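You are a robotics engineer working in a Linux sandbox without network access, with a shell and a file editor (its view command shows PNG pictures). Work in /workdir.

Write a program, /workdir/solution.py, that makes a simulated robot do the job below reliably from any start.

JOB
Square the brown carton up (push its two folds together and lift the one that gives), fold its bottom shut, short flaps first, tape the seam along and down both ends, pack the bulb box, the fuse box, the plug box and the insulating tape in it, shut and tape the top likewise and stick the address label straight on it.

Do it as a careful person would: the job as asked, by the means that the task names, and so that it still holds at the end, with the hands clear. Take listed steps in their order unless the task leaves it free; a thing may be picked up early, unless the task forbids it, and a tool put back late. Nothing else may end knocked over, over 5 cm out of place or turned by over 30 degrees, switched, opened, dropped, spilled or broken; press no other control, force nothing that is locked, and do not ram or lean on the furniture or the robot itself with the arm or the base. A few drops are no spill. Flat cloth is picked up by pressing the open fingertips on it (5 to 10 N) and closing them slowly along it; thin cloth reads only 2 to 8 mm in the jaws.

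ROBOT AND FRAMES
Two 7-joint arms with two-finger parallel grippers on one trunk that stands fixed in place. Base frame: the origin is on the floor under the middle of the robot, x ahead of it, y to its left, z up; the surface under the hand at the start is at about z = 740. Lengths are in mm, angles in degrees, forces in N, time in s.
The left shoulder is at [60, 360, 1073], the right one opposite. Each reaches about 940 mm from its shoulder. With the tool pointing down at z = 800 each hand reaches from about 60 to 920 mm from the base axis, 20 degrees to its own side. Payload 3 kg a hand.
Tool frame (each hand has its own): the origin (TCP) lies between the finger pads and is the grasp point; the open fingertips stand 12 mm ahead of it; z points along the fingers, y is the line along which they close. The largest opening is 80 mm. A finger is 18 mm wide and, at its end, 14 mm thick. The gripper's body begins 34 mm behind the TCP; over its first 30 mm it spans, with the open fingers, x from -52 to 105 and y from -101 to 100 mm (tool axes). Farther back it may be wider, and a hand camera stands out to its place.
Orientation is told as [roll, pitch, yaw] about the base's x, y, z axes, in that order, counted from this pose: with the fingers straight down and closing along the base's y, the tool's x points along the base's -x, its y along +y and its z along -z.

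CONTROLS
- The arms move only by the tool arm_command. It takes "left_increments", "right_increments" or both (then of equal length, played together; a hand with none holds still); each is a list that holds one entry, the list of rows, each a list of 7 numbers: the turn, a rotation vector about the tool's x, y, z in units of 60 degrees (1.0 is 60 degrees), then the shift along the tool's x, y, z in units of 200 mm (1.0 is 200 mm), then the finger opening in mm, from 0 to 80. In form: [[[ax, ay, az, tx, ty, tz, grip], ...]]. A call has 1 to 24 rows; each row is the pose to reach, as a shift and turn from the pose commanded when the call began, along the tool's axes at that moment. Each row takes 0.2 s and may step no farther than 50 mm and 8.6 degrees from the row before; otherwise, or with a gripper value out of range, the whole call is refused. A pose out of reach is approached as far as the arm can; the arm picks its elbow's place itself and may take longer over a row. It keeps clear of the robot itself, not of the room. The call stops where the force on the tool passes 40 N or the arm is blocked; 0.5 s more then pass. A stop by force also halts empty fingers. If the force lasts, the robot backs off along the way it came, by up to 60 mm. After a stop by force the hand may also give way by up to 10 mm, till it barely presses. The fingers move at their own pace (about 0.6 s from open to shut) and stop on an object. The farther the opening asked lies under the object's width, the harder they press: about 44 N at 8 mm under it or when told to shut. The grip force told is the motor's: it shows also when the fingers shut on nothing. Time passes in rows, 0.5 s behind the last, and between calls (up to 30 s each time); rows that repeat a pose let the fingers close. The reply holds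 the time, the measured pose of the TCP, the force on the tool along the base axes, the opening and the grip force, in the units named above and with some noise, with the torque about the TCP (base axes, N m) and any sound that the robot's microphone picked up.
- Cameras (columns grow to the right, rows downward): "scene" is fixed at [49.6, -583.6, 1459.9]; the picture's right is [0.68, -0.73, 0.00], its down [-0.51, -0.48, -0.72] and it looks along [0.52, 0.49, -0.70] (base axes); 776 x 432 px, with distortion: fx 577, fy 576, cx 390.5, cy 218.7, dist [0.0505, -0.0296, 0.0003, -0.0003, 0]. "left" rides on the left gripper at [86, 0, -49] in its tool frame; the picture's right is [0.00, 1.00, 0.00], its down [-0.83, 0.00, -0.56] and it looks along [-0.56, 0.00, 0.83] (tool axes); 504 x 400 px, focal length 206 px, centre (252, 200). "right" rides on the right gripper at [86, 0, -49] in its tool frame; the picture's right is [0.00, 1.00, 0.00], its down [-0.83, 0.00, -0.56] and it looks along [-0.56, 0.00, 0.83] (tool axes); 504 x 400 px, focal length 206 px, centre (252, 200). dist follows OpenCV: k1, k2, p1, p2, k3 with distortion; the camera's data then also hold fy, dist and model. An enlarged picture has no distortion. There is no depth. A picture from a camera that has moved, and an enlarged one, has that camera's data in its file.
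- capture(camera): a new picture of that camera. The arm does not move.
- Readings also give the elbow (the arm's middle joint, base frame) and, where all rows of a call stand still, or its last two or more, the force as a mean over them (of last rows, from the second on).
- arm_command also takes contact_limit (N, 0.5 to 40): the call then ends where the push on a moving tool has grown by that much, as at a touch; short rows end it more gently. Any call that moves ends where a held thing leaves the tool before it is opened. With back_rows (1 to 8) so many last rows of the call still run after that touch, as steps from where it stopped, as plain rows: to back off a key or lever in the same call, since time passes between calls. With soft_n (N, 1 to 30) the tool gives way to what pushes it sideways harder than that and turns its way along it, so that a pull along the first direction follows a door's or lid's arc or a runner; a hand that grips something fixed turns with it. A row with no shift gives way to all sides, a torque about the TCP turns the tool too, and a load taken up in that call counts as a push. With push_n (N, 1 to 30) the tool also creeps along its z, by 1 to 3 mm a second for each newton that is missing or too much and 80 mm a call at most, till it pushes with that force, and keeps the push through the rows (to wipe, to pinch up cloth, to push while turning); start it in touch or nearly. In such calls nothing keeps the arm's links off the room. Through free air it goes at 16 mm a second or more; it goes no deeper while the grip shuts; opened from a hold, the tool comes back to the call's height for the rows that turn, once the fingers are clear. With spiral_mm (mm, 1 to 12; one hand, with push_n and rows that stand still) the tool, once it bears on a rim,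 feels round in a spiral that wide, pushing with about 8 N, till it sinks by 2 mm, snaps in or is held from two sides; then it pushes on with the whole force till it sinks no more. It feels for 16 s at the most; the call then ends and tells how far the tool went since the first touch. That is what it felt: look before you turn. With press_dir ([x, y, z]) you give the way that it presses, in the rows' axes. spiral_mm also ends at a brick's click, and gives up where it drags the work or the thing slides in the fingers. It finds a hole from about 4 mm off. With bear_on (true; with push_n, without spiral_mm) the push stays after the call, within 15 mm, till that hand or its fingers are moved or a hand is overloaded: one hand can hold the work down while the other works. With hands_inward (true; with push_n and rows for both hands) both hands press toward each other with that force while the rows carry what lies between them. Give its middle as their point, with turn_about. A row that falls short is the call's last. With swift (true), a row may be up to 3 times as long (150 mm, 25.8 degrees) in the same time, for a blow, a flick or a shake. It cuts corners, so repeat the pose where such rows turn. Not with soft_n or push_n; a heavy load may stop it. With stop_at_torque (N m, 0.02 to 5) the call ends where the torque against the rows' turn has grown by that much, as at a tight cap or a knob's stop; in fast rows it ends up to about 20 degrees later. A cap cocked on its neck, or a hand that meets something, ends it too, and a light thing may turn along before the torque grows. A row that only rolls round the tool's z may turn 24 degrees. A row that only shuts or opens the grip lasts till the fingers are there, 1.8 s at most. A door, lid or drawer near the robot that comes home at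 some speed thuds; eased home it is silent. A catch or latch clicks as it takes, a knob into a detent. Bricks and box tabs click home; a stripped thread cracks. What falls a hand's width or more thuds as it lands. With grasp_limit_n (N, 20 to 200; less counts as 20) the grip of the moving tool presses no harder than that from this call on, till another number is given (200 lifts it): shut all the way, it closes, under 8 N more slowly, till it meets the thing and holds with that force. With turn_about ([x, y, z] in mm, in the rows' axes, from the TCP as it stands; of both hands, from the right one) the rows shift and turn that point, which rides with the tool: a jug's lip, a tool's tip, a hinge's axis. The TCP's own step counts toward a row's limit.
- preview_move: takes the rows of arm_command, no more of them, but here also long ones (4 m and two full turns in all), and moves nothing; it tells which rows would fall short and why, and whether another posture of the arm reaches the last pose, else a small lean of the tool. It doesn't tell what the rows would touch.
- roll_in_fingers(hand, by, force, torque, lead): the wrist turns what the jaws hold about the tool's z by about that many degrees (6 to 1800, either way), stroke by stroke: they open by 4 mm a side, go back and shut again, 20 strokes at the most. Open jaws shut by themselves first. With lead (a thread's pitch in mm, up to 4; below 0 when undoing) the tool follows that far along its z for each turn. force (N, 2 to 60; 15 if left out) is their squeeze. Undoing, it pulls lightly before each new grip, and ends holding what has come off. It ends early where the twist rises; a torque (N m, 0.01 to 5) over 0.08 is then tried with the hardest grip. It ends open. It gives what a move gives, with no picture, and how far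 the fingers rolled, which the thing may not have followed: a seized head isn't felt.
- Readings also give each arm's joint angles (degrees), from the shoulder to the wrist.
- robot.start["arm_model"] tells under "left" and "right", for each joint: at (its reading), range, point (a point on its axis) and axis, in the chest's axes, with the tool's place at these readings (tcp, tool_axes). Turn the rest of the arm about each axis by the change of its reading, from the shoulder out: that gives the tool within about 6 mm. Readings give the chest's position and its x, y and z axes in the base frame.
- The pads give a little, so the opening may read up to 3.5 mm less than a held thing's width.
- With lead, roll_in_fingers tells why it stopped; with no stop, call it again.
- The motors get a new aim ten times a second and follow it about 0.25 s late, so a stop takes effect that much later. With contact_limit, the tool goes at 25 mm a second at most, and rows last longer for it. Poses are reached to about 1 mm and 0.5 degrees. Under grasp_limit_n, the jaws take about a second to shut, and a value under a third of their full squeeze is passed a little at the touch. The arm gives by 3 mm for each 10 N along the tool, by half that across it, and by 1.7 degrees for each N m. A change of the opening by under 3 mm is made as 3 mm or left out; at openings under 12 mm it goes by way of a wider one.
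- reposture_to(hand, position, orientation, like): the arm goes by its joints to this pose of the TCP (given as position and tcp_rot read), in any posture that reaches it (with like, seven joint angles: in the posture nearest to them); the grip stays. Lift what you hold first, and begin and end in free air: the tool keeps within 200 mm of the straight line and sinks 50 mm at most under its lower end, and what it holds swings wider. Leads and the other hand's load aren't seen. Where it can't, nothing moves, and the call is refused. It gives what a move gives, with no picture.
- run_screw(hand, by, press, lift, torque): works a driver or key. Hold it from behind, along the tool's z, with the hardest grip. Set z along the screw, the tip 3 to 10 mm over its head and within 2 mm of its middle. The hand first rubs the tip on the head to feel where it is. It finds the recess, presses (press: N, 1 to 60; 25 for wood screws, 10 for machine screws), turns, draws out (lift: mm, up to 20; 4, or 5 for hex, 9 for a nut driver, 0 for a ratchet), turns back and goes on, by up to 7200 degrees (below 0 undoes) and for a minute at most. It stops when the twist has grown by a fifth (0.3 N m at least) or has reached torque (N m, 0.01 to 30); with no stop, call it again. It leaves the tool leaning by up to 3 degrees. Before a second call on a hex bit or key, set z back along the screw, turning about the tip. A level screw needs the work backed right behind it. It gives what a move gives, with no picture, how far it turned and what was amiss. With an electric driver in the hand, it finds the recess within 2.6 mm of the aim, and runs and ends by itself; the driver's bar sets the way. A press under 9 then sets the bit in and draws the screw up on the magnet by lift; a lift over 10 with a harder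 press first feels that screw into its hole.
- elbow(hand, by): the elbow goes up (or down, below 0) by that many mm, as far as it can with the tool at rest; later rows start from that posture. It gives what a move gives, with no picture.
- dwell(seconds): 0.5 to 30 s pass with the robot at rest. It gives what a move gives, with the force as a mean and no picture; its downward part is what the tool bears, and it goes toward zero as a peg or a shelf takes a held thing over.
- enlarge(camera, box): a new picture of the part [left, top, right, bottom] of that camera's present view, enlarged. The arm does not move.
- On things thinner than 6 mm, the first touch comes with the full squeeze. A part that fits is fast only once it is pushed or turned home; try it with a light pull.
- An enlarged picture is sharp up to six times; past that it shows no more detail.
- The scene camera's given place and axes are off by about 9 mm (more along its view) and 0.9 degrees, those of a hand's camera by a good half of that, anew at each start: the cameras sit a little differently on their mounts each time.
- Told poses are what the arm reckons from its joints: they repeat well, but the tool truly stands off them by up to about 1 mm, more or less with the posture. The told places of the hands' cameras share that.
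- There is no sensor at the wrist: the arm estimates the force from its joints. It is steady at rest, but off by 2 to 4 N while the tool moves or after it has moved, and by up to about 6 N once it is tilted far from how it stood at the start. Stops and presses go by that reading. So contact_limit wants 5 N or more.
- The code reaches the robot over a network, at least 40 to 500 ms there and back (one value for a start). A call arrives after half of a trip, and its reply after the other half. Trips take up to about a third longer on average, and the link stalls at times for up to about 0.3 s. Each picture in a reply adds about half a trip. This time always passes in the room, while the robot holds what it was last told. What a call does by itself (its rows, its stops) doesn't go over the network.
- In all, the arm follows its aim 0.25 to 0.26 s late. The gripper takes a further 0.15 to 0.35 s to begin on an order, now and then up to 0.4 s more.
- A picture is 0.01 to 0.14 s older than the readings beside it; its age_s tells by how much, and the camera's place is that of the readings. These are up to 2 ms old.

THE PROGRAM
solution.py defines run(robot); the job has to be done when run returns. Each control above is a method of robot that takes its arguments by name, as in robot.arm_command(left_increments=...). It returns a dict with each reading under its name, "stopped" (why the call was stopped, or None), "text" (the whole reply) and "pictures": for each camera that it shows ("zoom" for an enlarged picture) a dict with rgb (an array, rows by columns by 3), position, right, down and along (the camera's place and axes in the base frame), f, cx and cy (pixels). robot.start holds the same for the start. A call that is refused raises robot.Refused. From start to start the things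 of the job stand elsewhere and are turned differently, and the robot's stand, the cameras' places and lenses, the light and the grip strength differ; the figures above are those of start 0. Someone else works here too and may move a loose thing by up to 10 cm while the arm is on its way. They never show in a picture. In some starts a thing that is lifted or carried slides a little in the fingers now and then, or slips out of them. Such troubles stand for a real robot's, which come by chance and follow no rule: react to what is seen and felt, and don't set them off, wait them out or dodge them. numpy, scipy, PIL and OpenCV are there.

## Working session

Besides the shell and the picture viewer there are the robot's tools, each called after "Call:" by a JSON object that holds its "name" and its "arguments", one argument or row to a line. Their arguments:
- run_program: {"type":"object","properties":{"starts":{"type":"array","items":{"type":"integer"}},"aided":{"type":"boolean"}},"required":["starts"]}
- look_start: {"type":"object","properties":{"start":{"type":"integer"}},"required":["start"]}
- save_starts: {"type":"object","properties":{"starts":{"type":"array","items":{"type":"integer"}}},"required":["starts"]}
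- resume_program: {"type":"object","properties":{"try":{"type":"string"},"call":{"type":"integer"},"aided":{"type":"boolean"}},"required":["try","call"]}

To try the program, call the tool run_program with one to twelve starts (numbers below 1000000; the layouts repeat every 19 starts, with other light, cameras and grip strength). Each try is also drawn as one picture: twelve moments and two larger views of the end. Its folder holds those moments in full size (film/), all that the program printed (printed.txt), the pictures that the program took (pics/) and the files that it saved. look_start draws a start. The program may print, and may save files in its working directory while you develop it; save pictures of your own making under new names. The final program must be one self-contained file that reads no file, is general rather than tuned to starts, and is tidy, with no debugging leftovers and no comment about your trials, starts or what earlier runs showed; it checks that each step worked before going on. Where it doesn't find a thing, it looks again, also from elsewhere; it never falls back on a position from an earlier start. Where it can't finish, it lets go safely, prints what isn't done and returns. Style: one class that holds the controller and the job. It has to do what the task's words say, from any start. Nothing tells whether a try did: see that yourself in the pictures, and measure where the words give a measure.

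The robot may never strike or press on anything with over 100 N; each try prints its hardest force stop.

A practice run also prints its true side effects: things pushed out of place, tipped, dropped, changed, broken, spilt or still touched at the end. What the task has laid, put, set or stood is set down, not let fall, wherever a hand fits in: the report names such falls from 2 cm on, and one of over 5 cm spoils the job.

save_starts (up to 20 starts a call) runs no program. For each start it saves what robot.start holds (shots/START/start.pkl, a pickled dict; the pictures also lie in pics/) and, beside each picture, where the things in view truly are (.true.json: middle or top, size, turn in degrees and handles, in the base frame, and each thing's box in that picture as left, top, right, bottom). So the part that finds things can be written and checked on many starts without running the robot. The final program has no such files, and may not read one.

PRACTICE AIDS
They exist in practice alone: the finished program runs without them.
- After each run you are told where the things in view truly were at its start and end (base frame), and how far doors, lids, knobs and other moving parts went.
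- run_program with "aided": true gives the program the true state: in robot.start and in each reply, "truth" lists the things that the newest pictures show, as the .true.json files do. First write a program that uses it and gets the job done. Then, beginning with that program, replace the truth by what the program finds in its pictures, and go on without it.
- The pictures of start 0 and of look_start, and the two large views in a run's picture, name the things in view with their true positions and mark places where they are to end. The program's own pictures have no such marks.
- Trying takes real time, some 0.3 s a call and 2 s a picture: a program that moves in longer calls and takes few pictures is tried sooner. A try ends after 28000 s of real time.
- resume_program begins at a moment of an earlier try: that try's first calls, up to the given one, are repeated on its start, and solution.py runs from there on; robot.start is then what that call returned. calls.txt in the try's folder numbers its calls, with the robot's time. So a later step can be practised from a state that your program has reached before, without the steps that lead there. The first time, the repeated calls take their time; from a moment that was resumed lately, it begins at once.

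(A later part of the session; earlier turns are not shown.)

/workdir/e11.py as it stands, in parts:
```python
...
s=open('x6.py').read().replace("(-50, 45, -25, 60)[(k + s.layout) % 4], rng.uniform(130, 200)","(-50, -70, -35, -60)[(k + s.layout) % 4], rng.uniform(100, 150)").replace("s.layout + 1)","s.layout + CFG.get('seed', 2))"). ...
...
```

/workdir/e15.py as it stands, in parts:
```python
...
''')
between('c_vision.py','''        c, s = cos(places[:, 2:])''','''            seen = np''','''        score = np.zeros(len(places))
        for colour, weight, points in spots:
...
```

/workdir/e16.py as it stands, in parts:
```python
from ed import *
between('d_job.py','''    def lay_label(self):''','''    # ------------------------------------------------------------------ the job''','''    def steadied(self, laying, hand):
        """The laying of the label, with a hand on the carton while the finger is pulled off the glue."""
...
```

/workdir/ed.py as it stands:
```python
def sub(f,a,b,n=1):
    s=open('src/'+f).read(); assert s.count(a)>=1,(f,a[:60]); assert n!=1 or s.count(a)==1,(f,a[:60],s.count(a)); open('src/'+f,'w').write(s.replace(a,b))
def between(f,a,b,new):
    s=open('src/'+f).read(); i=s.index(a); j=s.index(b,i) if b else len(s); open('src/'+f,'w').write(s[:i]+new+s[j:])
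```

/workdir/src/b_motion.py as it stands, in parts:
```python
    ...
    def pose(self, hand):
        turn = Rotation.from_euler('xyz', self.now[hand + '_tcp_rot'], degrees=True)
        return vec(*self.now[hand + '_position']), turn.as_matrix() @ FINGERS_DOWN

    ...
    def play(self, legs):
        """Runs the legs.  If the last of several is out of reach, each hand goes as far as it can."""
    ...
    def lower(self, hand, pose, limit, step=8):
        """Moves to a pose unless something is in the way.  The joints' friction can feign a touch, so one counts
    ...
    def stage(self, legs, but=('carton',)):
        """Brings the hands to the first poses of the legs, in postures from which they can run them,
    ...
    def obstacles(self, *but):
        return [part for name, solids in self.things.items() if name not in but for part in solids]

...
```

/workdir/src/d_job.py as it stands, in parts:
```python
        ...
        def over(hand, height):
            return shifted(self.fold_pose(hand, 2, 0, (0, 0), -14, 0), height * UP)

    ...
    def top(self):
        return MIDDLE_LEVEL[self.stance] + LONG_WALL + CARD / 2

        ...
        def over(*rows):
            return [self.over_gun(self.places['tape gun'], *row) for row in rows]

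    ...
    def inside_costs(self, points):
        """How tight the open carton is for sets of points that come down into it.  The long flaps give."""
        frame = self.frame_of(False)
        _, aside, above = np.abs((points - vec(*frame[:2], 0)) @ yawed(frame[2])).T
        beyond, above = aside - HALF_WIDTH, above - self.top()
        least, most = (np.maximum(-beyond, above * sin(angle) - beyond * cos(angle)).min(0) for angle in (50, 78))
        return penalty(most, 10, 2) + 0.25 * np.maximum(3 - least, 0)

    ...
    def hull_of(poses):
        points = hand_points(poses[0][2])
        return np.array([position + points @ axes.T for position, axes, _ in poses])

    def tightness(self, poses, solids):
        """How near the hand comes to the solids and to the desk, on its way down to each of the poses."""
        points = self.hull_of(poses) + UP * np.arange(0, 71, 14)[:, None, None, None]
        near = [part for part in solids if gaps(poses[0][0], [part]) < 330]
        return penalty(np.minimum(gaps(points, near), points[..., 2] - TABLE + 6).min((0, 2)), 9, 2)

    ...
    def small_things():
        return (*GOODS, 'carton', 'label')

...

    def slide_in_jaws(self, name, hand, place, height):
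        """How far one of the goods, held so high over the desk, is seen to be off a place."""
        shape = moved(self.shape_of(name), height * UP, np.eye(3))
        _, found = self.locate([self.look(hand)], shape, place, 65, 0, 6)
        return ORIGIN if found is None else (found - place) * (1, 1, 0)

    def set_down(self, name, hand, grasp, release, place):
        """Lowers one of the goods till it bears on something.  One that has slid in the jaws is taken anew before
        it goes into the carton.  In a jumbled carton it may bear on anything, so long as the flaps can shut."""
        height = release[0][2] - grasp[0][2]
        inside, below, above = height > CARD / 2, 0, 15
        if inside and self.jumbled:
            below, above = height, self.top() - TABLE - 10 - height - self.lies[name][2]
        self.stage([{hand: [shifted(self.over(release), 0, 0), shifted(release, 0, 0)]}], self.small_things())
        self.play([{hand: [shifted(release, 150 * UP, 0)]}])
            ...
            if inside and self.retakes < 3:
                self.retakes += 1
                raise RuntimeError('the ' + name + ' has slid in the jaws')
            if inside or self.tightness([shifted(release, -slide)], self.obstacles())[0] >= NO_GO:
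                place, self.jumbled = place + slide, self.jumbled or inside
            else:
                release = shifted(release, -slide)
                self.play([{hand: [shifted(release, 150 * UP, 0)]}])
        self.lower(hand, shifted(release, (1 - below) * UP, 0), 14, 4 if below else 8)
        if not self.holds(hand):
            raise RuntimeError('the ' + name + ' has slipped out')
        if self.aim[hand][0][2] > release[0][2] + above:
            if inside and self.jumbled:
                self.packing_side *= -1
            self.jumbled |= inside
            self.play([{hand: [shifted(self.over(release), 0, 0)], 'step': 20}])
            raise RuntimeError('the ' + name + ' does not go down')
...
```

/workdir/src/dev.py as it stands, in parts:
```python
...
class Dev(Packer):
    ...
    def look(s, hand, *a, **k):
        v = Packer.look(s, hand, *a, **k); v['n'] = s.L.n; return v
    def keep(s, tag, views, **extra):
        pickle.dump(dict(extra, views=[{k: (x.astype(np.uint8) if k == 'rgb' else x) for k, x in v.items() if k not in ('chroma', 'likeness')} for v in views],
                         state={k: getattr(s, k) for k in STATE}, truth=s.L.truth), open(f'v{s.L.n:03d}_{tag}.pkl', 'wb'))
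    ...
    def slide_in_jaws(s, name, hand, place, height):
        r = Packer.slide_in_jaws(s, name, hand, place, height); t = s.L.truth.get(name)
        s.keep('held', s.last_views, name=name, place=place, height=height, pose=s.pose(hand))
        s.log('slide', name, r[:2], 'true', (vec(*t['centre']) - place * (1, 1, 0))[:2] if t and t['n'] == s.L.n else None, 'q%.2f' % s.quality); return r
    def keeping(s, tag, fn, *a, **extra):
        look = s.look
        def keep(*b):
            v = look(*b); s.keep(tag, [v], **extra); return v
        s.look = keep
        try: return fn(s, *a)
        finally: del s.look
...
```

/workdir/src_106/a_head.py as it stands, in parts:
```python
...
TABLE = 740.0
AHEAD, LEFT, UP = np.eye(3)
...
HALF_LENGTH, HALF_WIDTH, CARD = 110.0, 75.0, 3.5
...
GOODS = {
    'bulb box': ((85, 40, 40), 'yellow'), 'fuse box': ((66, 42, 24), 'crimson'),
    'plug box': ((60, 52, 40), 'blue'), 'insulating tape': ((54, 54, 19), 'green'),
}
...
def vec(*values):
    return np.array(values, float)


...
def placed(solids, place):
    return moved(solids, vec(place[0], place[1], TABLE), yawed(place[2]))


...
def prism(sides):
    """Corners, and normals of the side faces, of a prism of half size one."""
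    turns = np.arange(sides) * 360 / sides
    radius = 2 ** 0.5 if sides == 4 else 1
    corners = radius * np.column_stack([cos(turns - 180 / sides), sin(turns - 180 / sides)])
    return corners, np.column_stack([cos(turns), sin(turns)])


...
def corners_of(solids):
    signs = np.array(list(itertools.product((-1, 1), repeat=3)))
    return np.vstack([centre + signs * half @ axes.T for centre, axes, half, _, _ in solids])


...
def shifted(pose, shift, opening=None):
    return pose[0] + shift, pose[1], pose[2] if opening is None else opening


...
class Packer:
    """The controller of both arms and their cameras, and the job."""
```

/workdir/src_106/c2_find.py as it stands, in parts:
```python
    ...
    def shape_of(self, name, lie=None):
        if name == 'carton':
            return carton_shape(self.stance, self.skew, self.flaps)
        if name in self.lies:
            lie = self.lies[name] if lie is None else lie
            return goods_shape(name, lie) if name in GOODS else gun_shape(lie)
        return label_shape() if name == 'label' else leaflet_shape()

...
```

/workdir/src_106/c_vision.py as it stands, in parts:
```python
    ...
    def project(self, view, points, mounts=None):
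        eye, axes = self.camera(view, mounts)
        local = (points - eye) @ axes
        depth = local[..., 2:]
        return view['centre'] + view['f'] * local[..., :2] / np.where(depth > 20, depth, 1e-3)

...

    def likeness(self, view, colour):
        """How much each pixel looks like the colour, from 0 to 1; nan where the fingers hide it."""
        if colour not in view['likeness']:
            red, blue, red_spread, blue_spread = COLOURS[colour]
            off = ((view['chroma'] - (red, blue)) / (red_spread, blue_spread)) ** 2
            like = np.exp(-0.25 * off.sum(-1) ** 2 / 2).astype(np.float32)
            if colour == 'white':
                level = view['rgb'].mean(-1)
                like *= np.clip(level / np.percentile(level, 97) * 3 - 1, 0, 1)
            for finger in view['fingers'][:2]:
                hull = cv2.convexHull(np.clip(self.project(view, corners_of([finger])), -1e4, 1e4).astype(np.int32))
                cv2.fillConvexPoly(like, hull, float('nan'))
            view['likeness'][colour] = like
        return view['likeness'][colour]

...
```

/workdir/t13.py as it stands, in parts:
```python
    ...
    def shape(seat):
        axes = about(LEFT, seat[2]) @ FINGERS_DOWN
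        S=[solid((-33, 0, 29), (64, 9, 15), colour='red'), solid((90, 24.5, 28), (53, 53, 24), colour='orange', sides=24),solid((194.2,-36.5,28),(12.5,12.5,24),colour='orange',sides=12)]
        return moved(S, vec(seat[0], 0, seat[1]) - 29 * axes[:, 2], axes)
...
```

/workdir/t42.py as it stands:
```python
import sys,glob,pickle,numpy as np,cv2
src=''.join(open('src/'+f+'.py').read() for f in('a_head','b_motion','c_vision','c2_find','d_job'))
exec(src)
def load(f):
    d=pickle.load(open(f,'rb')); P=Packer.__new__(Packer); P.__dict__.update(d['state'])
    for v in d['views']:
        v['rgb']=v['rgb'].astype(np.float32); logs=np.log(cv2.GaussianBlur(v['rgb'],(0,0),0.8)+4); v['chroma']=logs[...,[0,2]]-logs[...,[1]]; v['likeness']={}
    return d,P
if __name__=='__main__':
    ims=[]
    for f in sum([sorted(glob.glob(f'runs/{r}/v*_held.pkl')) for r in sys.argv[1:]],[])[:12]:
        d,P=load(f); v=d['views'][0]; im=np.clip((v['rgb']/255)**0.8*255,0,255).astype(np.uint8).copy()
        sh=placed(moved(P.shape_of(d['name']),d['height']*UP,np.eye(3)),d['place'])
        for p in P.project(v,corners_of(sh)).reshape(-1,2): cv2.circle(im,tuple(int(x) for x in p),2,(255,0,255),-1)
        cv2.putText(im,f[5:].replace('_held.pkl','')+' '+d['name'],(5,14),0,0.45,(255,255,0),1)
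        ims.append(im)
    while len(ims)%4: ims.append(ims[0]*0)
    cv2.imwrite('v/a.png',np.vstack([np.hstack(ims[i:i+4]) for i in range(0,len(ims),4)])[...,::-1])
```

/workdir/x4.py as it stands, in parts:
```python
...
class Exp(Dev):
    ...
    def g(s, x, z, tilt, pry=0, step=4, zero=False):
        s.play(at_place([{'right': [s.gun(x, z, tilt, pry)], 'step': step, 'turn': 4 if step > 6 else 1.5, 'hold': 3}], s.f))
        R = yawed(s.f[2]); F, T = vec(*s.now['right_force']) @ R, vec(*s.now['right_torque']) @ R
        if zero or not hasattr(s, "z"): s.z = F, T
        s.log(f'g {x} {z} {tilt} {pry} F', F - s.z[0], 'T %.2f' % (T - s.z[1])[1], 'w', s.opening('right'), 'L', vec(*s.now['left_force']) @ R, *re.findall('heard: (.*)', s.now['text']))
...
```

```bash
cd /workdir && python3 - <<'E'
from ed import *
between('d_job.py','    def slide_in_jaws(','    def set_down(','''    def slide_in_jaws(self, name, hand, place, height):
        """How far along the jaws one of the goods, held so high over a place, is seen to be off that place."""
        centre, axes, half, colour, sides = placed(self.shape_of(name), place)[0]
        corners = centre + height * UP + [(*xy, z) for xy in prism(sides)[0] for z in (-1, 1)] * half @ axes.T
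        view = self.look(hand)
        votes = np.nan_to_num(self.likeness(view, colour) - 0.2)

        def covered(slide):
            return votes[self.silhouette(view, corners + slide)].sum() - 20 * np.linalg.norm(slide)

        return max(np.outer(range(-66, 67, 3), np.cross(self.pose(hand)[1][:, 1], UP)), key=covered)

''')
sub('c_vision.py','''            for finger in view['fingers'][:2]:
                hull = cv2.convexHull(np.clip(self.project(view, corners_of([finger])), -1e4, 1e4).astype(np.int32))
                cv2.fillConvexPoly(like, hull, float('nan'))
''','''            for finger in view['fingers'][:2]:
                like[self.silhouette(view, corners_of([finger]))] = np.nan
''')
sub('c_vision.py','''    def likeness(self, view''','''    def silhouette(self, view, corners):
        """Which pixels a convex thing with these corners covers."""
        hull = cv2.convexHull(np.clip(self.project(view, corners), -1e4, 1e4).astype(np.int32))
        return cv2.fillConvexPoly(np.zeros(view['rgb'].shape[:2], np.uint8), hull, 1) > 0

    def likeness(self, view''')
E
sed -n 895,912p src/d_job.py
cat > t43.py <<'E'
import sys,glob; A=sys.argv[1:]; sys.argv=sys.argv[:1]
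from t42 import *
np.set_printoptions(linewidth=200,suppress=True,precision=0)
for f in sum([sorted(glob.glob(f'runs/{r}*/v*_held.pkl')) for r in A],[]):
    d,P=load(f); v=d['views'][0]; P.look=lambda h:v; P.pose=lambda h:d['pose']
    al=np.cross(d['pose'][1][:,1],UP); t=d['truth'].get(d['name']); tr=(vec(*t['centre'])-d['place']*(1,1,0))@al if t else np.nan
    print(f[9:-9],d['name'][:5],'true %.0f'%tr,np.array([P.slide_in_jaws(d['name'],v['hand'],d['place']-o*al,d['height'])@al-o-tr for o in (0,-45,-30,-15,15,30,45)]))
E
python3 t43.py 109
```

```text
    def slide_in_jaws(self, name, hand, place, height):
        """How far along the jaws one of the goods, held so high over a place, is seen to be off that place."""
        centre, axes, half, colour, sides = placed(self.shape_of(name), place)[0]
        corners = centre + height * UP + [(*xy, z) for xy in prism(sides)[0] for z in (-1, 1)] * half @ axes.T
        view = self.look(hand)
        votes = np.nan_to_num(self.likeness(view, colour) - 0.2)

        def covered(slide):
            return votes[self.silhouette(view, corners + slide)].sum() - 20 * np.linalg.norm(slide)

        return max(np.outer(range(-66, 67, 3), np.cross(self.pose(hand)[1][:, 1], UP)), key=covered)

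    def set_down(self, name, hand, grasp, release, place):
        """Lowers one of the goods till it bears on something.  One that has slid in the jaws is taken anew before
        it goes into the carton.  In a jumbled carton it may bear on anything, so long as the flaps can shut."""
        height = release[0][2] - grasp[0][2]
        inside, below, above = height > CARD / 2, 0, 15
start121/v331 bulb  true -3 [ 3.  3.  3.  3. -0. -0. -0.]
start121/v350 fuse  true -4 [4. 4. 4. 4. 1. 1. 1.]
start121/v371 plug  true -1 [4. 4. 4. 4. 4. 4. 4.]
start121/v413 plug  true -2 [ 2.  5.  5.  5. -1. -1. -1.]
start121/v437 insul true -1 [1. 1. 1. 1. 1. 1. 1.]
start123/v330 bulb  true -1 [ 1.  1.  1.  1. -2. -2. -2.]
start123/v350 fuse  true -1 [ 1.  1.  1.  1. -2. -2. -2.]
start123/v359 fuse  true -1 [ 1.  1.  1.  1. -2. -2. -2.]
start123/v409 fuse  true -2 [ 2.  2.  2.  2. -1. -1. -1.]
start123/v415 fuse  true -3 [ 3.  3.  3.  3. -0. -0. -0.]
start123/v444 fuse  true 0 [-0. -0. -0. -0. -3. -3. -3.]
start123/v453 fuse  true -1 [ 1.  1.  1.  1. -2. -2. -2.]
start123/v489 fuse  true -1 [ 1.  1.  1.  1. -2. -2. -2.]
start123/v549 plug  true -2 [2. 5. 5. 5. 2. 2. 2.]
start123/v579 insul true -2 [2. 2. 2. 2. 2. 2. 2.]
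start133/v324 bulb  true 0 [-0. -0. -0. -0. -3. -3. -3.]
start133/v339 fuse  true 1 [-1.  2.  2.  2. -4. -4. -4.]
start133/v357 plug  true -0 [ 0.  0.  0.  0. -3. -3. -3.]
start133/v388 insul true 2 [-2. -2. -2. -2. -2. -2. -2.]
start135/v340 bulb  true -2 [2. 2. 2. 2. 2. 2. 2.]
start135/v358 fuse  true -2 [2. 5. 5. 5. 2. 2. 2.]
start135/v380 plug  true -0 [ 0.  0.  0.  0. -3. -3. -3.]
start135/v407 insul true -0 [ 0.  0.  0.  0. -3. -3. -3.]
start138/v298 bulb  true -2 [ 2.  2.  2.  2. -1. -1. -1.]
start138/v304 bulb  true -3 [3. 3. 3. 3. 3. 3. 3.]
start138/v327 bulb  true -2 [ 2.  2.  2.  2. -1. -1. -1.]
start138/v341 fuse  true 1 [-1.  2.  2.  2. -1. -1. -1.]
start138/v362 plug  true -0 [0. 3. 3. 3. 0. 0. 0.]
start138/v387 insul true 2 [-2.  1.  1.  1. -2. -2. -2.]
start140/v358 bulb  true -1 [1. 1. 1. 1. 1. 1. 1.]
start140/v371 bulb  true -1 [ 1.  1.  1.  1. -2. -2. -2.]
start140/v390 fuse  true -2 [ 2.  2.  2.  2. -1. -1. -1.]
start140/v408 plug  true -2 [2. 5. 5. 5. 2. 2. 2.]
start140/v425 plug  true 2 [-2.  1.  1.  1. -2. -2. -2.]
start140/v432 plug  true 1 [-1. -1. -1. -1. -1. -1. -1.]
start140/v467 plug  true 1 [-1. -1. -1. -1. -4. -4. -4.]
start140/v474 plug  true 0 [-0. -0. -0. -0. -3. -3. -3.]
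start140/v516 plug  true -2 [2. 5. 5. 5. 2. 2. 2.]
start140/v541 insul true -1 [1. 1. 1. 1. 1. 1. 1.]
```

```bash
cd /workdir && python3 - <<'E'
from ed import *
between('d_job.py','    def set_down(self, name, hand, grasp','        self.lower(hand, shifted(release, (1 - below)','''    def allow_for_slide(self, name, hand, release, place, height):
        """The hand's pose for letting one of the goods go, and the place where it then stands.  If it has slid so
        far that the hand would not fit into the carton, it has to be taken anew."""
        slide, inside = self.slide_in_jaws(name, hand, place, height + 150), height > CARD / 2
        if np.linalg.norm(slide) < 7:
            return release, place
        fitted = [shifted(release, -slide)]
        if (self.inside_costs(self.hull_of(fitted)) if inside else self.tightness(fitted, self.obstacles())) < 25:
            self.play([{hand: [shifted(fitted[0], 150 * UP, 0)]}])
            return fitted[0], place
        if inside and self.retakes < 3:
            self.retakes += 1
            raise RuntimeError('the ' + name + ' has slid in the jaws')
        self.jumbled |= inside
        return release, place + slide

    def set_down(self, name, hand, grasp, release, place):
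        """Lowers one of the goods till it bears on something.  In a jumbled carton it may bear on anything, so long
        as the flaps can shut."""
        self.stage([{hand: [shifted(self.over(release), 0, 0), shifted(release, 0, 0)]}], self.small_things())
        self.play([{hand: [shifted(release, 150 * UP, 0)]}])
        height = release[0][2] - grasp[0][2]
        release, place = self.allow_for_slide(name, hand, release, place, height)
        inside, below, above = height > CARD / 2, 0, 15
        if inside and self.jumbled:
            below, above = height, self.top() - TABLE - 10 - height - self.lies[name][2]
''')
sub('dev.py',"s.keep('held', s.last_views, name=name, place=place, height=height, pose=s.pose(hand))\n","pass\n")
sub('dev.py',"r = Packer.slide_in_jaws(s, name, hand, place, height);","r = s.keeping('held', Packer.slide_in_jaws, name, hand, place, height, name=name, place=place, height=height, pose=s.pose(hand));")
sub('dev.py',"else None, 'q%.2f' % s.quality); return r\n    def keeping","else None); return r\n    def keeping")
E
sed -n 893,960p src/d_job.py; grep -n "^NO_GO\|def penalty" -A4 src/a_head.py; grep -n "def pick_up" -A22 src/b_motion.py src/d_job.py; grep -n "def find_near" -A22 src/c2_find.py; grep -n "def find_inside" -A32 src/c2_find.py
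cat > x13.py <<'E'

class Exp(Dev):
    def take(s, name, hand, grasp):
        s.g = grasp; return Dev.take(s, name, hand, grasp)
    def find_near(s, hand, name, *a, **k):
        r = Dev.find_near(s, hand, name, *a, **k)
        done = s.__dict__.setdefault('spoilt', {})
        if r and name in GOODS and done.get(name, 0) < 1 + (name == 'bulb box') * (s.layout % 2):
            done[name] = done.get(name, 0) + 1
            al = np.cross(s.g[1][:, 1], UP); off = (s.places[name] * (1, 1, 0) - s.g[0]) @ al
            amount = {'bulb box': (50, 25, 14)[s.layout % 3], 'fuse box': 14, 'plug box': (12, 20)[s.layout % 2], 'insulating tape': 0}[name]
            s.places[name] = s.places[name] + al * amount * (np.sign(off) or 1); s.log('SPOIL', name, 'off %.0f' % off, amount)
        return r
E
python3 mk.py last=13 exp=x13.py
```

```text
        self.find_again(name)
        return False

    def slide_in_jaws(self, name, hand, place, height):
        """How far along the jaws one of the goods, held so high over a place, is seen to be off that place."""
        centre, axes, half, colour, sides = placed(self.shape_of(name), place)[0]
        corners = centre + height * UP + [(*xy, z) for xy in prism(sides)[0] for z in (-1, 1)] * half @ axes.T
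        view = self.look(hand)
        votes = np.nan_to_num(self.likeness(view, colour) - 0.2)

        def covered(slide):
            return votes[self.silhouette(view, corners + slide)].sum() - 20 * np.linalg.norm(slide)

        return max(np.outer(range(-66, 67, 3), np.cross(self.pose(hand)[1][:, 1], UP)), key=covered)

    def allow_for_slide(self, name, hand, release, place, height):
        """The hand's pose for letting one of the goods go, and the place where it then stands.  If it has slid so
        far that the hand would not fit into the carton, it has to be taken anew."""
        slide, inside = self.slide_in_jaws(name, hand, place, height + 150), height > CARD / 2
        if np.linalg.norm(slide) < 7:
            return release, place
        fitted = [shifted(release, -slide)]
        if (self.inside_costs(self.hull_of(fitted)) if inside else self.tightness(fitted, self.obstacles())) < 25:
            self.play([{hand: [shifted(fitted[0], 150 * UP, 0)]}])
            return fitted[0], place
        if inside and self.retakes < 3:
            self.retakes += 1
            raise RuntimeError('the ' + name + ' has slid in the jaws')
        self.jumbled |= inside
        return release, place + slide

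    def set_down(self, name, hand, grasp, release, place):
        """Lowers one of the goods till it bears on something.  In a jumbled carton it may bear on anything, so long
        as the flaps can shut."""
        self.stage([{hand: [shifted(self.over(release), 0, 0), shifted(release, 0, 0)]}], self.small_things())
        self.play([{hand: [shifted(release, 150 * UP, 0)]}])
        height = release[0][2] - grasp[0][2]
        release, place = self.allow_for_slide(name, hand, release, place, height)
        inside, below, above = height > CARD / 2, 0, 15
        if inside and self.jumbled:
            below, above = height, self.top() - TABLE - 10 - height - self.lies[name][2]
        self.lower(hand, shifted(release, (1 - below) * UP, 0), 14, 4 if below else 8)
        if not self.holds(hand):
            raise RuntimeError('the ' + name + ' has slipped out')
        if self.aim[hand][0][2] > release[0][2] + above:
            if inside and self.jumbled:
                self.packing_side *= -1
            self.jumbled |= inside
            self.play([{hand: [shifted(self.over(release), 0, 0)], 'step': 20}])
            raise RuntimeError('the ' + name + ' does not go down')
        opening = min(self.opening(hand) + 16, 80)
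        self.grip(hand, opening, grasp_limit_n=200)
        self.put_down(hand, name, place)
        self.play([{hand: [shifted(self.over(release), 0, opening)], 'step': 20}])

    def pack(self, name):
        for _ in range(4):
            if name in self.packed:
                break
            way, inside = self.next_transfer(name)
            if way is None:
                self.carry_for([self.raising(), self.packing_costs], False, 110, self.crowding)
                continue
            _, hand, grasp, release, place = way
            if not self.take(name, hand, grasp):
                continue
            self.set_down(name, hand, grasp, release, place)
            if inside:
66:NO_GO = 100
67-
68-
69-def vec(*values):
70-    return np.array(values, float)
--
279:def penalty(value, good, bad):
280-    """Nothing while a value is on the good side, 10 at the bad mark, and very much beyond that."""
281-    share = np.maximum((good - value) / (good - bad), 0)
282-    return 10 * np.minimum(share, 3) ** 2 + 100 * (share > 1)
283-
src/d_job.py:1074:    def pick_up(self, hand, name, put_back):
src/d_job.py-1075-        self.held, self.missed = (hand, name, put_back), []
src/d_job.py-1076-        del self.things[name]
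src/d_job.py-1077-
src/d_job.py-1078-    def put_down(self, hand, name, place):
src/d_job.py-1079-        self.empty(hand)
src/d_job.py-1080-        self.note(name, place)
src/d_job.py-1081-
src/d_job.py-1082-    def empty(self, hand):
src/d_job.py-1083-        self.held, self.loads[hand], self.seat, self.trail = None, NO_LOAD, GUN_SEAT, []
src/d_job.py-1084-
src/d_job.py-1085-    def holds(self, hand):
src/d_job.py-1086-        return self.opening(hand) > 10 and self.now[hand + '_grip_force'] > 5
src/d_job.py-1087-
src/d_job.py-1088-    def let_go(self):
src/d_job.py-1089-        """Takes the hands off the work, puts back what they hold, and finds what they have dropped."""
src/d_job.py-1090-        self.now = self.robot.dwell(seconds=1)
src/d_job.py-1091-        self.rise()
src/d_job.py-1092-        if self.held:
src/d_job.py-1093-            hand, name, put_back = self.held
src/d_job.py-1094-            if name == 'label' or self.holds(hand):
src/d_job.py-1095-                put_back()
src/d_job.py-1096-            else:
148:    def find_near(self, hand, name, tolerance):
149-        """Looks for a loose thing from where the hand is, and tells whether it lies within a tolerance of where
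150-        it was noted.  One that isn't seen near there is sought anew."""
151-        shape, before = self.shape_of(name), self.places[name]
152-        turn = {'insulating tape': 0, 'plug box': 90}.get(name, 20)
153-        view = self.look(hand, placed(shape, before), 30)
154-        _, place = self.locate([view], shape, before, 14, turn, 7, self.obstacles(name))
155-        shift = np.inf if place is None else np.linalg.norm((place - before) * (1, 1, 0.7))
156-        if shift < 2.5 * tolerance:
157-            self.note(name, place)
158-        else:
159-            self.retrace()
160-            self.find_again(name)
161-        return shift < tolerance
162-
163-    def find_again(self, name):
164-        """Looks from above, and then from round about, for a loose thing that is not where it was.  It may have
165-        come to lie on another side."""
166-        before = self.places[name]
167-        self.things.pop(name, None)
168-        views = []
169-        for azimuth, elevation, reach in ((0, 85, 170), (-55, 65, 280), (55, 65, 400)):
170-            hand = self.face(vec(*before[:2], TABLE), (380, 440), azimuth + vec(-20, 0, 20), (elevation,))
188:    def find_inside(self, views, name):
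189-        """Whether the views show one of the goods in the open carton.  If so, it counts as packed."""
190-        x, y, z = np.mgrid[-104:105:4, -70:71:4, :1]
191-        opening = laid_out(np.column_stack([x.ravel(), y.ravel(), z.ravel() + self.top() - TABLE]),
192-                           self.places['carton'][None])
193-        area = 16 * max(np.sum(self.sample(self.likeness(view, GOODS[name][1]), self.project(view, opening)) > 0.5)
194-                        for view in views)
195-        if area > 150:
196-            self.packed.add(name)
197-        return area > 150
198-
199-    def see_carton(self, *outcomes):
200-        """Looks at the carton from both sides and measures it.  The outcomes say what may have changed."""
201-        before = dict(stance=self.stance, place=self.places['carton'], skew=self.skew, flaps=self.flaps)
202-        guesses = [dict(before, **outcome) for outcome in outcomes or ({},)]
203-        boxes = [placed([bounds(carton_shape(g['stance'], g['skew'], g['flaps']))], g['place'])[0] for g in guesses]
204-        self.things['carton'] = boxes
205-        target = boxes[0][0] + 10 * UP
206-        distance, elevation = (440, 62) if guesses[0]['skew'] > 60 else (400, 55)
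207-        legs = [{'left': [self.camera_pose(target * UP, distance, -62, elevation)],
208-                 'right': [self.camera_pose(target * UP, distance, 58, elevation)]}]
209-        places = [(*target[:2], turn) for turn in (0, -15, 15, -30, 30)]
210-        costs = self.rate(legs, places, but=())[0] + (0, 1, 1, 2, 2)
211-        for index in costs.argsort()[:3]:
212-            self.perform(at_place(legs, places[index]))
213-            fits = []
214-            for reach, turn in ((30, 10), (140, 45)):
215-                shown = [i for i, box in enumerate(boxes) if reach > 100 or np.linalg.norm(box[0] - boxes[0][0]) < 45]
216-                views = [self.look(hand, [boxes[i] for i in shown], reach + 10) for hand in HANDS]
217-                fits += [self.measure_carton(views, reach, turn, **guesses[i]) for i in shown]
218-                quality, state = max(fits, key=lambda fit: fit[0])
219-                if quality > (0.65 if reach < 100 else 0.52):
220-                    return self.note_carton(**state)
```

Call:
{"name": "run_program", "arguments": {
  "starts": [133,121,135,123,137],
  "aided": true
}}

```text
start 133: the program ran to its end; ended at 885 s after 414 calls; force stops 0; side effects: none; picture: runs/110_start133/film.png
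truly, at the start (base frame, mm): brown carton middle [550.0, -158.0, 742.0], turned -116.0 degrees; bulb box middle [347.0, 17.0, 760.0], turned -76.0 degrees; brown carton inside top [510.0, -139.0, 818.0], turned -116.0 degrees; fuse box middle [394.0, 146.0, 752.0], turned 150.0 degrees; plug box middle [441.0, 56.0, 760.0], turned 168.0 degrees; insulating tape middle [579.0, 14.0, 749.0], turned 107.0 degrees; address label middle [592.0, 142.0, 815.0], turned -101.0 degrees; label feeder middle [618.0, 137.0, 777.0], turned -101.0 degrees; brown carton back wall middle [484.0, -293.0, 751.0], turned to 178.0 degrees (shut 90.0, open 0.0); brown carton left wall middle [566.0, -127.0, 748.0], turned to 2.0 degrees (shut 90.0, open 0.0); brown carton back bottom flap middle [404.0, -254.0, 751.0], turned to 0.0 degrees (shut 90.0, open 0.0); brown carton front bottom flap middle [470.0, -119.0, 742.0], turned to 0.0 degrees (shut 90.0, open 0.0); brown carton left bottom flap middle [489.0, -89.0, 748.0], turned to 0.0 degrees (shut 90.0, open 0.0); brown carton back top flap middle [564.0, -332.0, 751.0], turned to 0.0 degrees (shut 90.0, open 0.0); brown carton front top flap middle [630.0, -198.0, 742.0], turned to 0.0 degrees (shut 90.0, open 0.0); brown carton right wall middle [468.0, -325.0, 744.0], turned to 2.0 degrees (shut 90.0, open 0.0)
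truly, at the end (base frame, mm): brown carton middle [580.0, -160.0, 792.0], turned 0.0 degrees; bulb box middle [583.0, -266.0, 764.0], turned -90.0 degrees; brown carton inside top [579.0, -237.0, 748.0], turned 0.0 degrees; fuse box middle [582.0, -265.0, 796.0], turned 89.0 degrees; plug box middle [583.0, -197.0, 764.0], turned 179.0 degrees; insulating tape middle [582.0, -197.0, 793.0], turned 136.0 degrees; address label middle [592.0, 142.0, 815.0], turned -101.0 degrees; brown carton front top flap middle [580.0, -130.0, 867.0], turned to -50.8 degrees (shut 90.0, open 0.0); brown carton right top flap middle [692.0, -237.0, 877.0], turned to 1.3 degrees (shut 90.0, open 0.0); brown carton left top flap middle [469.0, -236.0, 877.0], turned to 0.0 degrees (shut 90.0, open 0.0); brown carton back top flap middle [583.0, -344.0, 867.0], turned to -51.7 degrees (shut 90.0, open 0.0); brown carton back wall middle [583.0, -314.0, 792.0], turned to 91.6 degrees (shut 90.0, open 0.0); brown carton right wall middle [693.0, -238.0, 792.0], turned to 88.4 degrees (shut 90.0, open 0.0); brown carton left wall middle [469.0, -236.0, 792.0], turned to 88.4 degrees (shut 90.0, open 0.0); brown carton front bottom flap middle [580.0, -198.0, 742.0], turned to 90.2 degrees (shut 90.0, open 0.0); brown carton right bottom flap middle [655.0, -238.0, 746.0], turned to 89.9 degrees (shut 90.0, open 0.0)
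truly, parts that move: brown carton back wall turns from 90 (shut) to 0 (open) degrees: 178 at the start, 45.8 to 178 on the way, 91.6 at the end; brown carton left wall turns from 90 (shut) to 0 (open) degrees: 2 at the start, 2 to 134.2 on the way, 88.4 at the end; brown carton back bottom flap turns from 90 (shut) to 0 (open) degrees: 0 at the start, -0.3 to 90.3 on the way, 90.2 at the end; brown carton front bottom flap turns from 90 (shut) to 0 (open) degrees: 0 at the start, 0 to 90.3 on the way, 90.2 at the end; brown carton left bottom flap turns from 90 (shut) to 0 (open) degrees: 0 at the start, 0 to 151 on the way, 89.9 at the end; brown carton back top flap turns from 90 (shut) to 0 (open) degrees: 0 at the start, -88.1 to 1.3 on the way, -51.7 at the end; brown carton front top flap turns from 90 (shut) to 0 (open) degrees: 0 at the start, -86.7 to 2.8 on the way, -50.8 at the end; brown carton right wall turns from 90 (shut) to 0 (open) degrees: 2 at the start, 2 to 134.2 on the way, 88.4 at the end
Trouble: the bulb box has slid in the jaws

start 121: the program ran to its end; ended at 1004 s after 531 calls; force stops 0; side effects: none; picture: runs/110_start121/film.png
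truly, at the start (base frame, mm): brown carton middle [385.0, -107.0, 742.0], turned -79.0 degrees; bulb box middle [327.0, 94.0, 760.0], turned 59.0 degrees; brown carton inside top [341.0, -116.0, 819.0], turned -79.0 degrees; fuse box middle [331.0, 236.0, 752.0], turned 39.0 degrees; plug box middle [452.0, 228.0, 760.0], turned -172.0 degrees; insulating tape middle [424.0, 134.0, 749.0], turned 46.0 degrees; address label middle [574.0, 203.0, 815.0], turned -83.0 degrees; carton leaflet middle [757.0, -188.0, 873.0], turned -94.0 degrees; brown carton back top flap middle [502.0, -236.0, 751.0], turned to 0.0 degrees (shut 90.0, open 0.0); label feeder middle [600.0, 206.0, 777.0], turned -83.0 degrees; brown carton back wall middle [414.0, -254.0, 751.0], turned to 178.0 degrees (shut 90.0, open 0.0); box file middle [813.0, 165.0, 890.0], turned -88.0 degrees; brown carton front top flap middle [472.0, -89.0, 742.0], turned to 0.0 degrees (shut 90.0, open 0.0); red tape gun middle [451.0, -428.0, 769.0], turned 19.0 degrees; brown carton left top flap middle [462.0, -56.0, 748.0], turned to 0.0 degrees (shut 90.0, open 0.0); brown carton left wall middle [378.0, -72.0, 748.0], turned to 2.0 degrees (shut 90.0, open 0.0)
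truly, at the end (base frame, mm): brown carton middle [519.0, -97.0, 792.0], turned -2.0 degrees; bulb box middle [518.0, -204.0, 764.0], turned 88.0 degrees; brown carton inside top [516.0, -173.0, 748.0], turned -2.0 degrees; fuse box middle [517.0, -209.0, 796.0], turned -92.0 degrees; plug box middle [518.0, -127.0, 764.0], turned 178.0 degrees; insulating tape middle [520.0, -129.0, 793.0], turned 54.0 degrees; address label middle [574.0, 203.0, 815.0], turned -83.0 degrees; brown carton front top flap middle [519.0, -67.0, 867.0], turned to -51.2 degrees (shut 90.0, open 0.0); brown carton right top flap middle [629.0, -177.0, 877.0], turned to 1.2 degrees (shut 90.0, open 0.0); brown carton left top flap middle [406.0, -170.0, 877.0], turned to -0.0 degrees (shut 90.0, open 0.0); brown carton back top flap middle [516.0, -280.0, 867.0], turned to -51.1 degrees (shut 90.0, open 0.0); brown carton right wall middle [630.0, -177.0, 792.0], turned to 88.6 degrees (shut 90.0, open 0.0); brown carton back wall middle [517.0, -250.0, 792.0], turned to 91.4 degrees (shut 90.0, open 0.0); brown carton left wall middle [406.0, -170.0, 792.0], turned to 88.6 degrees (shut 90.0, open 0.0); brown carton front bottom flap middle [517.0, -135.0, 742.0], turned to 90.2 degrees (shut 90.0, open 0.0); brown carton right bottom flap middle [592.0, -176.0, 746.0], turned to 89.9 degrees (shut 90.0, open 0.0)
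truly, parts that move: brown carton back top flap turns from 90 (shut) to 0 (open) degrees: 0 at the start, -87.9 to 1.5 on the way, -51.1 at the end; brown carton back wall turns from 90 (shut) to 0 (open) degrees: 178 at the start, 45.8 to 178 on the way, 91.4 at the end; brown carton front top flap turns from 90 (shut) to 0 (open) degrees: 0 at the start, -87.7 to 2.6 on the way, -51.2 at the end; brown carton left top flap turns from 90 (shut) to 0 (open) degrees: 0 at the start, 0 to 0 on the way, -0 at the end; brown carton left wall turns from 90 (shut) to 0 (open) degrees: 2 at the start, 2 to 134.2 on the way, 88.6 at the end; brown carton back bottom flap turns from 90 (shut) to 0 (open) degrees: 0 at the start, -0.3 to 90.4 on the way, 90.2 at the end; brown carton front bottom flap turns from 90 (shut) to 0 (open) degrees: 0 at the start, 0 to 90.3 on the way, 90.2 at the end; brown carton right top flap turns from 90 (shut) to 0 (open) degrees: -0 at the start, -0 to 1.2 on the way, 1.2 at the end
Trouble: the bulb box has slid in the jaws
Trouble: the bulb box has slid in the jaws
Trouble: stopped in row 8 (right hand): the held thing left the tool; the commanded pose is now the measured one
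Trouble: stopped (right hand): the held thing left the tool; the commanded pose is now the measured one

start 135: the program ran to its end; ended at 888 s after 438 calls; force stops 0; side effects: none; picture: runs/110_start135/film.png
truly, at the start (base frame, mm): bulb box middle [365.0, 139.0, 760.0], turned -1.0 degrees; brown carton inside top [471.0, -140.0, 818.0], turned -53.0 degrees; fuse box middle [394.0, 218.0, 752.0], turned 35.0 degrees; plug box middle [495.0, 236.0, 760.0], turned 6.0 degrees; insulating tape middle [486.0, 127.0, 749.0], turned -88.0 degrees; address label middle [608.0, 143.0, 815.0], turned -88.0 degrees; label feeder middle [634.0, 144.0, 777.0], turned -88.0 degrees; box file middle [863.0, 165.0, 890.0], turned -88.0 degrees; brown carton back wall middle [597.0, -232.0, 751.0], turned to 178.0 degrees (shut 90.0, open 0.0); brown carton back bottom flap middle [526.0, -286.0, 751.0], turned to 0.0 degrees (shut 90.0, open 0.0); brown carton right bottom flap middle [551.0, -311.0, 744.0], turned to -0.0 degrees (shut 90.0, open 0.0); brown carton back top flap middle [668.0, -178.0, 751.0], turned to 0.0 degrees (shut 90.0, open 0.0); brown carton front bottom flap middle [436.0, -166.0, 742.0], turned to 0.0 degrees (shut 90.0, open 0.0); brown carton left wall middle [485.0, -85.0, 748.0], turned to 2.0 degrees (shut 90.0, open 0.0); brown carton left bottom flap middle [417.0, -136.0, 748.0], turned to 0.0 degrees (shut 90.0, open 0.0); red tape gun middle [495.0, -457.0, 769.0], turned 16.0 degrees
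truly, at the end (base frame, mm): brown carton middle [565.0, -87.0, 792.0], turned -2.0 degrees; bulb box middle [565.0, -192.0, 764.0], turned 88.0 degrees; brown carton inside top [563.0, -163.0, 748.0], turned -2.0 degrees; fuse box middle [565.0, -199.0, 796.0], turned -91.0 degrees; plug box middle [567.0, -123.0, 764.0], turned 179.0 degrees; insulating tape middle [567.0, -120.0, 793.0], turned 3.0 degrees; address label middle [608.0, 143.0, 815.0], turned -88.0 degrees; brown carton front top flap middle [565.0, -57.0, 867.0], turned to -51.2 degrees (shut 90.0, open 0.0); brown carton right top flap middle [676.0, -166.0, 877.0], turned to 1.3 degrees (shut 90.0, open 0.0); brown carton left top flap middle [453.0, -161.0, 877.0], turned to 0.0 degrees (shut 90.0, open 0.0); brown carton back top flap middle [565.0, -270.0, 867.0], turned to -51.8 degrees (shut 90.0, open 0.0); brown carton right wall middle [677.0, -167.0, 792.0], turned to 87.9 degrees (shut 90.0, open 0.0); brown carton back wall middle [566.0, -240.0, 792.0], turned to 92.1 degrees (shut 90.0, open 0.0); brown carton left wall middle [453.0, -161.0, 792.0], turned to 87.9 degrees (shut 90.0, open 0.0); brown carton front bottom flap middle [564.0, -125.0, 742.0], turned to 90.2 degrees (shut 90.0, open 0.0); brown carton left bottom flap middle [492.0, -160.0, 746.0], turned to 89.9 degrees (shut 90.0, open 0.0)
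truly, parts that move: brown carton back wall turns from 90 (shut) to 0 (open) degrees: 178 at the start, 45.8 to 178 on the way, 92.1 at the end; brown carton back bottom flap turns from 90 (shut) to 0 (open) degrees: 0 at the start, -0.1 to 90.3 on the way, 90.2 at the end; brown carton right bottom flap turns from 90 (shut) to 0 (open) degrees: -0 at the start, -0.1 to 149.3 on the way, 89.9 at the end; brown carton back top flap turns from 90 (shut) to 0 (open) degrees: 0 at the start, -88.3 to 1.4 on the way, -51.8 at the end; brown carton front bottom flap turns from 90 (shut) to 0 (open) degrees: 0 at the start, 0 to 90.3 on the way, 90.2 at the end; brown carton left wall turns from 90 (shut) to 0 (open) degrees: 2 at the start, 2 to 134.2 on the way, 87.9 at the end; brown carton left bottom flap turns from 90 (shut) to 0 (open) degrees: 0 at the start, 0 to 146.3 on the way, 89.9 at the end; brown carton left top flap turns from 90 (shut) to 0 (open) degrees: 0 at the start, 0 to 0 on the way, 0 at the end
Trouble: stopped in row 5 (right hand): the held thing left the tool; the commanded pose is now the measured one

start 123: the program ran to its end; ended at 920 s after 468 calls; force stops 0; side effects: none; picture: runs/110_start123/film.png
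truly, at the start (base frame, mm): brown carton middle [461.0, -103.0, 742.0], turned -90.0 degrees; bulb box middle [444.0, 76.0, 760.0], turned 78.0 degrees; brown carton inside top [416.0, -104.0, 818.0], turned -90.0 degrees; fuse box middle [318.0, 143.0, 752.0], turned -169.0 degrees; plug box middle [469.0, 197.0, 760.0], turned 178.0 degrees; insulating tape middle [554.0, 91.0, 749.0], turned -35.0 degrees; address label middle [571.0, 205.0, 815.0], turned -86.0 degrees; label feeder middle [597.0, 207.0, 777.0], turned -86.0 degrees; box file middle [813.0, 165.0, 890.0], turned -88.0 degrees; brown carton back top flap middle [551.0, -253.0, 751.0], turned to 0.0 degrees (shut 90.0, open 0.0); brown carton back wall middle [462.0, -253.0, 751.0], turned to 178.0 degrees (shut 90.0, open 0.0); carton leaflet middle [793.0, -189.0, 873.0], turned -83.0 degrees; brown carton front top flap middle [550.0, -103.0, 742.0], turned to 0.0 degrees (shut 90.0, open 0.0); brown carton left top flap middle [546.0, -68.0, 748.0], turned to 0.0 degrees (shut 90.0, open 0.0); brown carton left wall middle [461.0, -68.0, 748.0], turned to 2.0 degrees (shut 90.0, open 0.0); brown carton back bottom flap middle [373.0, -254.0, 751.0], turned to 0.0 degrees (shut 90.0, open 0.0)
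truly, at the end (base frame, mm): brown carton middle [566.0, -149.0, 792.0], turned -1.0 degrees; bulb box middle [566.0, -255.0, 764.0], turned 89.0 degrees; brown carton inside top [565.0, -225.0, 748.0], turned -1.0 degrees; fuse box middle [566.0, -260.0, 796.0], turned -91.0 degrees; plug box middle [568.0, -181.0, 764.0], turned -1.0 degrees; insulating tape middle [561.0, -179.0, 793.0], turned -14.0 degrees; address label middle [571.0, 205.0, 815.0], turned -86.0 degrees; brown carton front top flap middle [566.0, -119.0, 867.0], turned to -51.1 degrees (shut 90.0, open 0.0); brown carton left top flap middle [455.0, -224.0, 877.0], turned to 0.0 degrees (shut 90.0, open 0.0); brown carton right top flap middle [678.0, -227.0, 877.0], turned to 1.2 degrees (shut 90.0, open 0.0); brown carton back top flap middle [568.0, -332.0, 867.0], turned to -51.3 degrees (shut 90.0, open 0.0); brown carton left wall middle [455.0, -224.0, 792.0], turned to 88.2 degrees (shut 90.0, open 0.0); brown carton back wall middle [568.0, -302.0, 792.0], turned to 91.8 degrees (shut 90.0, open 0.0); brown carton right wall middle [679.0, -227.0, 792.0], turned to 88.2 degrees (shut 90.0, open 0.0); brown carton front bottom flap middle [565.0, -187.0, 742.0], turned to 90.2 degrees (shut 90.0, open 0.0); brown carton left bottom flap middle [493.0, -223.0, 746.0], turned to 89.9 degrees (shut 90.0, open 0.0)
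truly, parts that move: brown carton back top flap turns from 90 (shut) to 0 (open) degrees: 0 at the start, -87.8 to 1.3 on the way, -51.3 at the end; brown carton back wall turns from 90 (shut) to 0 (open) degrees: 178 at the start, 46 to 178 on the way, 91.8 at the end; brown carton front top flap turns from 90 (shut) to 0 (open) degrees: 0 at the start, -87.3 to 2.3 on the way, -51.1 at the end; brown carton left top flap turns from 90 (shut) to 0 (open) degrees: 0 at the start, 0 to 0 on the way, 0 at the end; brown carton left wall turns from 90 (shut) to 0 (open) degrees: 2 at the start, 2 to 134 on the way, 88.2 at the end; brown carton back bottom flap turns from 90 (shut) to 0 (open) degrees: 0 at the start, -0.1 to 90.3 on the way, 90.2 at the end; brown carton front bottom flap turns from 90 (shut) to 0 (open) degrees: 0 at the start, 0 to 90.3 on the way, 90.2 at the end; brown carton left bottom flap turns from 90 (shut) to 0 (open) degrees: 0 at the start, 0 to 148.6 on the way, 89.9 at the end

start 137: the program ran to its end; ended at 870 s after 425 calls; force stops 0; side effects: none; picture: runs/110_start137/film.png
truly, at the start (base frame, mm): brown carton middle [484.0, -167.0, 742.0], turned -72.0 degrees; bulb box middle [563.0, 40.0, 760.0], turned -148.0 degrees; brown carton inside top [441.0, -180.0, 818.0], turned -72.0 degrees; fuse box middle [430.0, 95.0, 752.0], turned -23.0 degrees; plug box middle [518.0, 166.0, 760.0], turned 86.0 degrees; insulating tape middle [663.0, -24.0, 749.0], turned -44.0 degrees; address label middle [665.0, 130.0, 815.0], turned -87.0 degrees; brown carton back wall middle [530.0, -309.0, 751.0], turned to 178.0 degrees (shut 90.0, open 0.0); brown carton back bottom flap middle [445.0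, -336.0, 751.0], turned to 0.0 degrees (shut 90.0, open 0.0); brown carton front bottom flap middle [399.0, -194.0, 742.0], turned to 0.0 degrees (shut 90.0, open 0.0); brown carton back top flap middle [614.0, -282.0, 751.0], turned to 0.0 degrees (shut 90.0, open 0.0); brown carton left wall middle [473.0, -133.0, 748.0], turned to 2.0 degrees (shut 90.0, open 0.0); brown carton left bottom flap middle [392.0, -159.0, 748.0], turned to 0.0 degrees (shut 90.0, open 0.0); brown carton front top flap middle [568.0, -139.0, 742.0], turned to 0.0 degrees (shut 90.0, open 0.0); brown carton left top flap middle [554.0, -107.0, 748.0], turned to 0.0 degrees (shut 90.0, open 0.0); label feeder middle [691.0, 131.0, 777.0], turned -87.0 degrees
truly, at the end (base frame, mm): brown carton middle [593.0, -176.0, 792.0], turned -1.0 degrees; bulb box middle [595.0, -284.0, 764.0], turned 89.0 degrees; brown carton inside top [591.0, -253.0, 748.0], turned -1.0 degrees; fuse box middle [595.0, -286.0, 796.0], turned -91.0 degrees; plug box middle [596.0, -214.0, 764.0], turned 178.0 degrees; insulating tape middle [595.0, -212.0, 793.0], turned 104.0 degrees; address label middle [665.0, 130.0, 815.0], turned -87.0 degrees; brown carton front top flap middle [594.0, -147.0, 867.0], turned to -51.4 degrees (shut 90.0, open 0.0); brown carton right top flap middle [705.0, -255.0, 877.0], turned to 1.3 degrees (shut 90.0, open 0.0); brown carton left top flap middle [483.0, -251.0, 877.0], turned to 0.9 degrees (shut 90.0, open 0.0); brown carton back top flap middle [594.0, -360.0, 867.0], turned to -52.0 degrees (shut 90.0, open 0.0); brown carton back wall middle [595.0, -330.0, 792.0], turned to 92.0 degrees (shut 90.0, open 0.0); brown carton right wall middle [706.0, -255.0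, 792.0], turned to 88.0 degrees (shut 90.0, open 0.0); brown carton left wall middle [482.0, -251.0, 792.0], turned to 88.0 degrees (shut 90.0, open 0.0); brown carton front bottom flap middle [592.0, -215.0, 742.0], turned to 90.2 degrees (shut 90.0, open 0.0); brown carton right bottom flap middle [668.0, -256.0, 746.0], turned to 89.9 degrees (shut 90.0, open 0.0)
truly, parts that move: brown carton back wall turns from 90 (shut) to 0 (open) degrees: 178 at the start, 46.4 to 178 on the way, 92 at the end; brown carton back bottom flap turns from 90 (shut) to 0 (open) degrees: 0 at the start, -0.4 to 90.4 on the way, 90.2 at the end; brown carton front bottom flap turns from 90 (shut) to 0 (open) degrees: 0 at the start, 0 to 90.3 on the way, 90.2 at the end; brown carton back top flap turns from 90 (shut) to 0 (open) degrees: 0 at the start, -88.7 to 1.2 on the way, -52 at the end; brown carton left wall turns from 90 (shut) to 0 (open) degrees: 2 at the start, 2 to 133.6 on the way, 88 at the end; brown carton left bottom flap turns from 90 (shut) to 0 (open) degrees: 0 at the start, 0 to 149.4 on the way, 89.9 at the end; brown carton front top flap turns from 90 (shut) to 0 (open) degrees: 0 at the start, -87.7 to 2.1 on the way, -51.4 at the end; brown carton left top flap turns from 90 (shut) to 0 (open) degrees: 0 at the start, 0 to 0.9 on the way, 0.9 at the end
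Trouble: the bulb box has slid in the jaws
```

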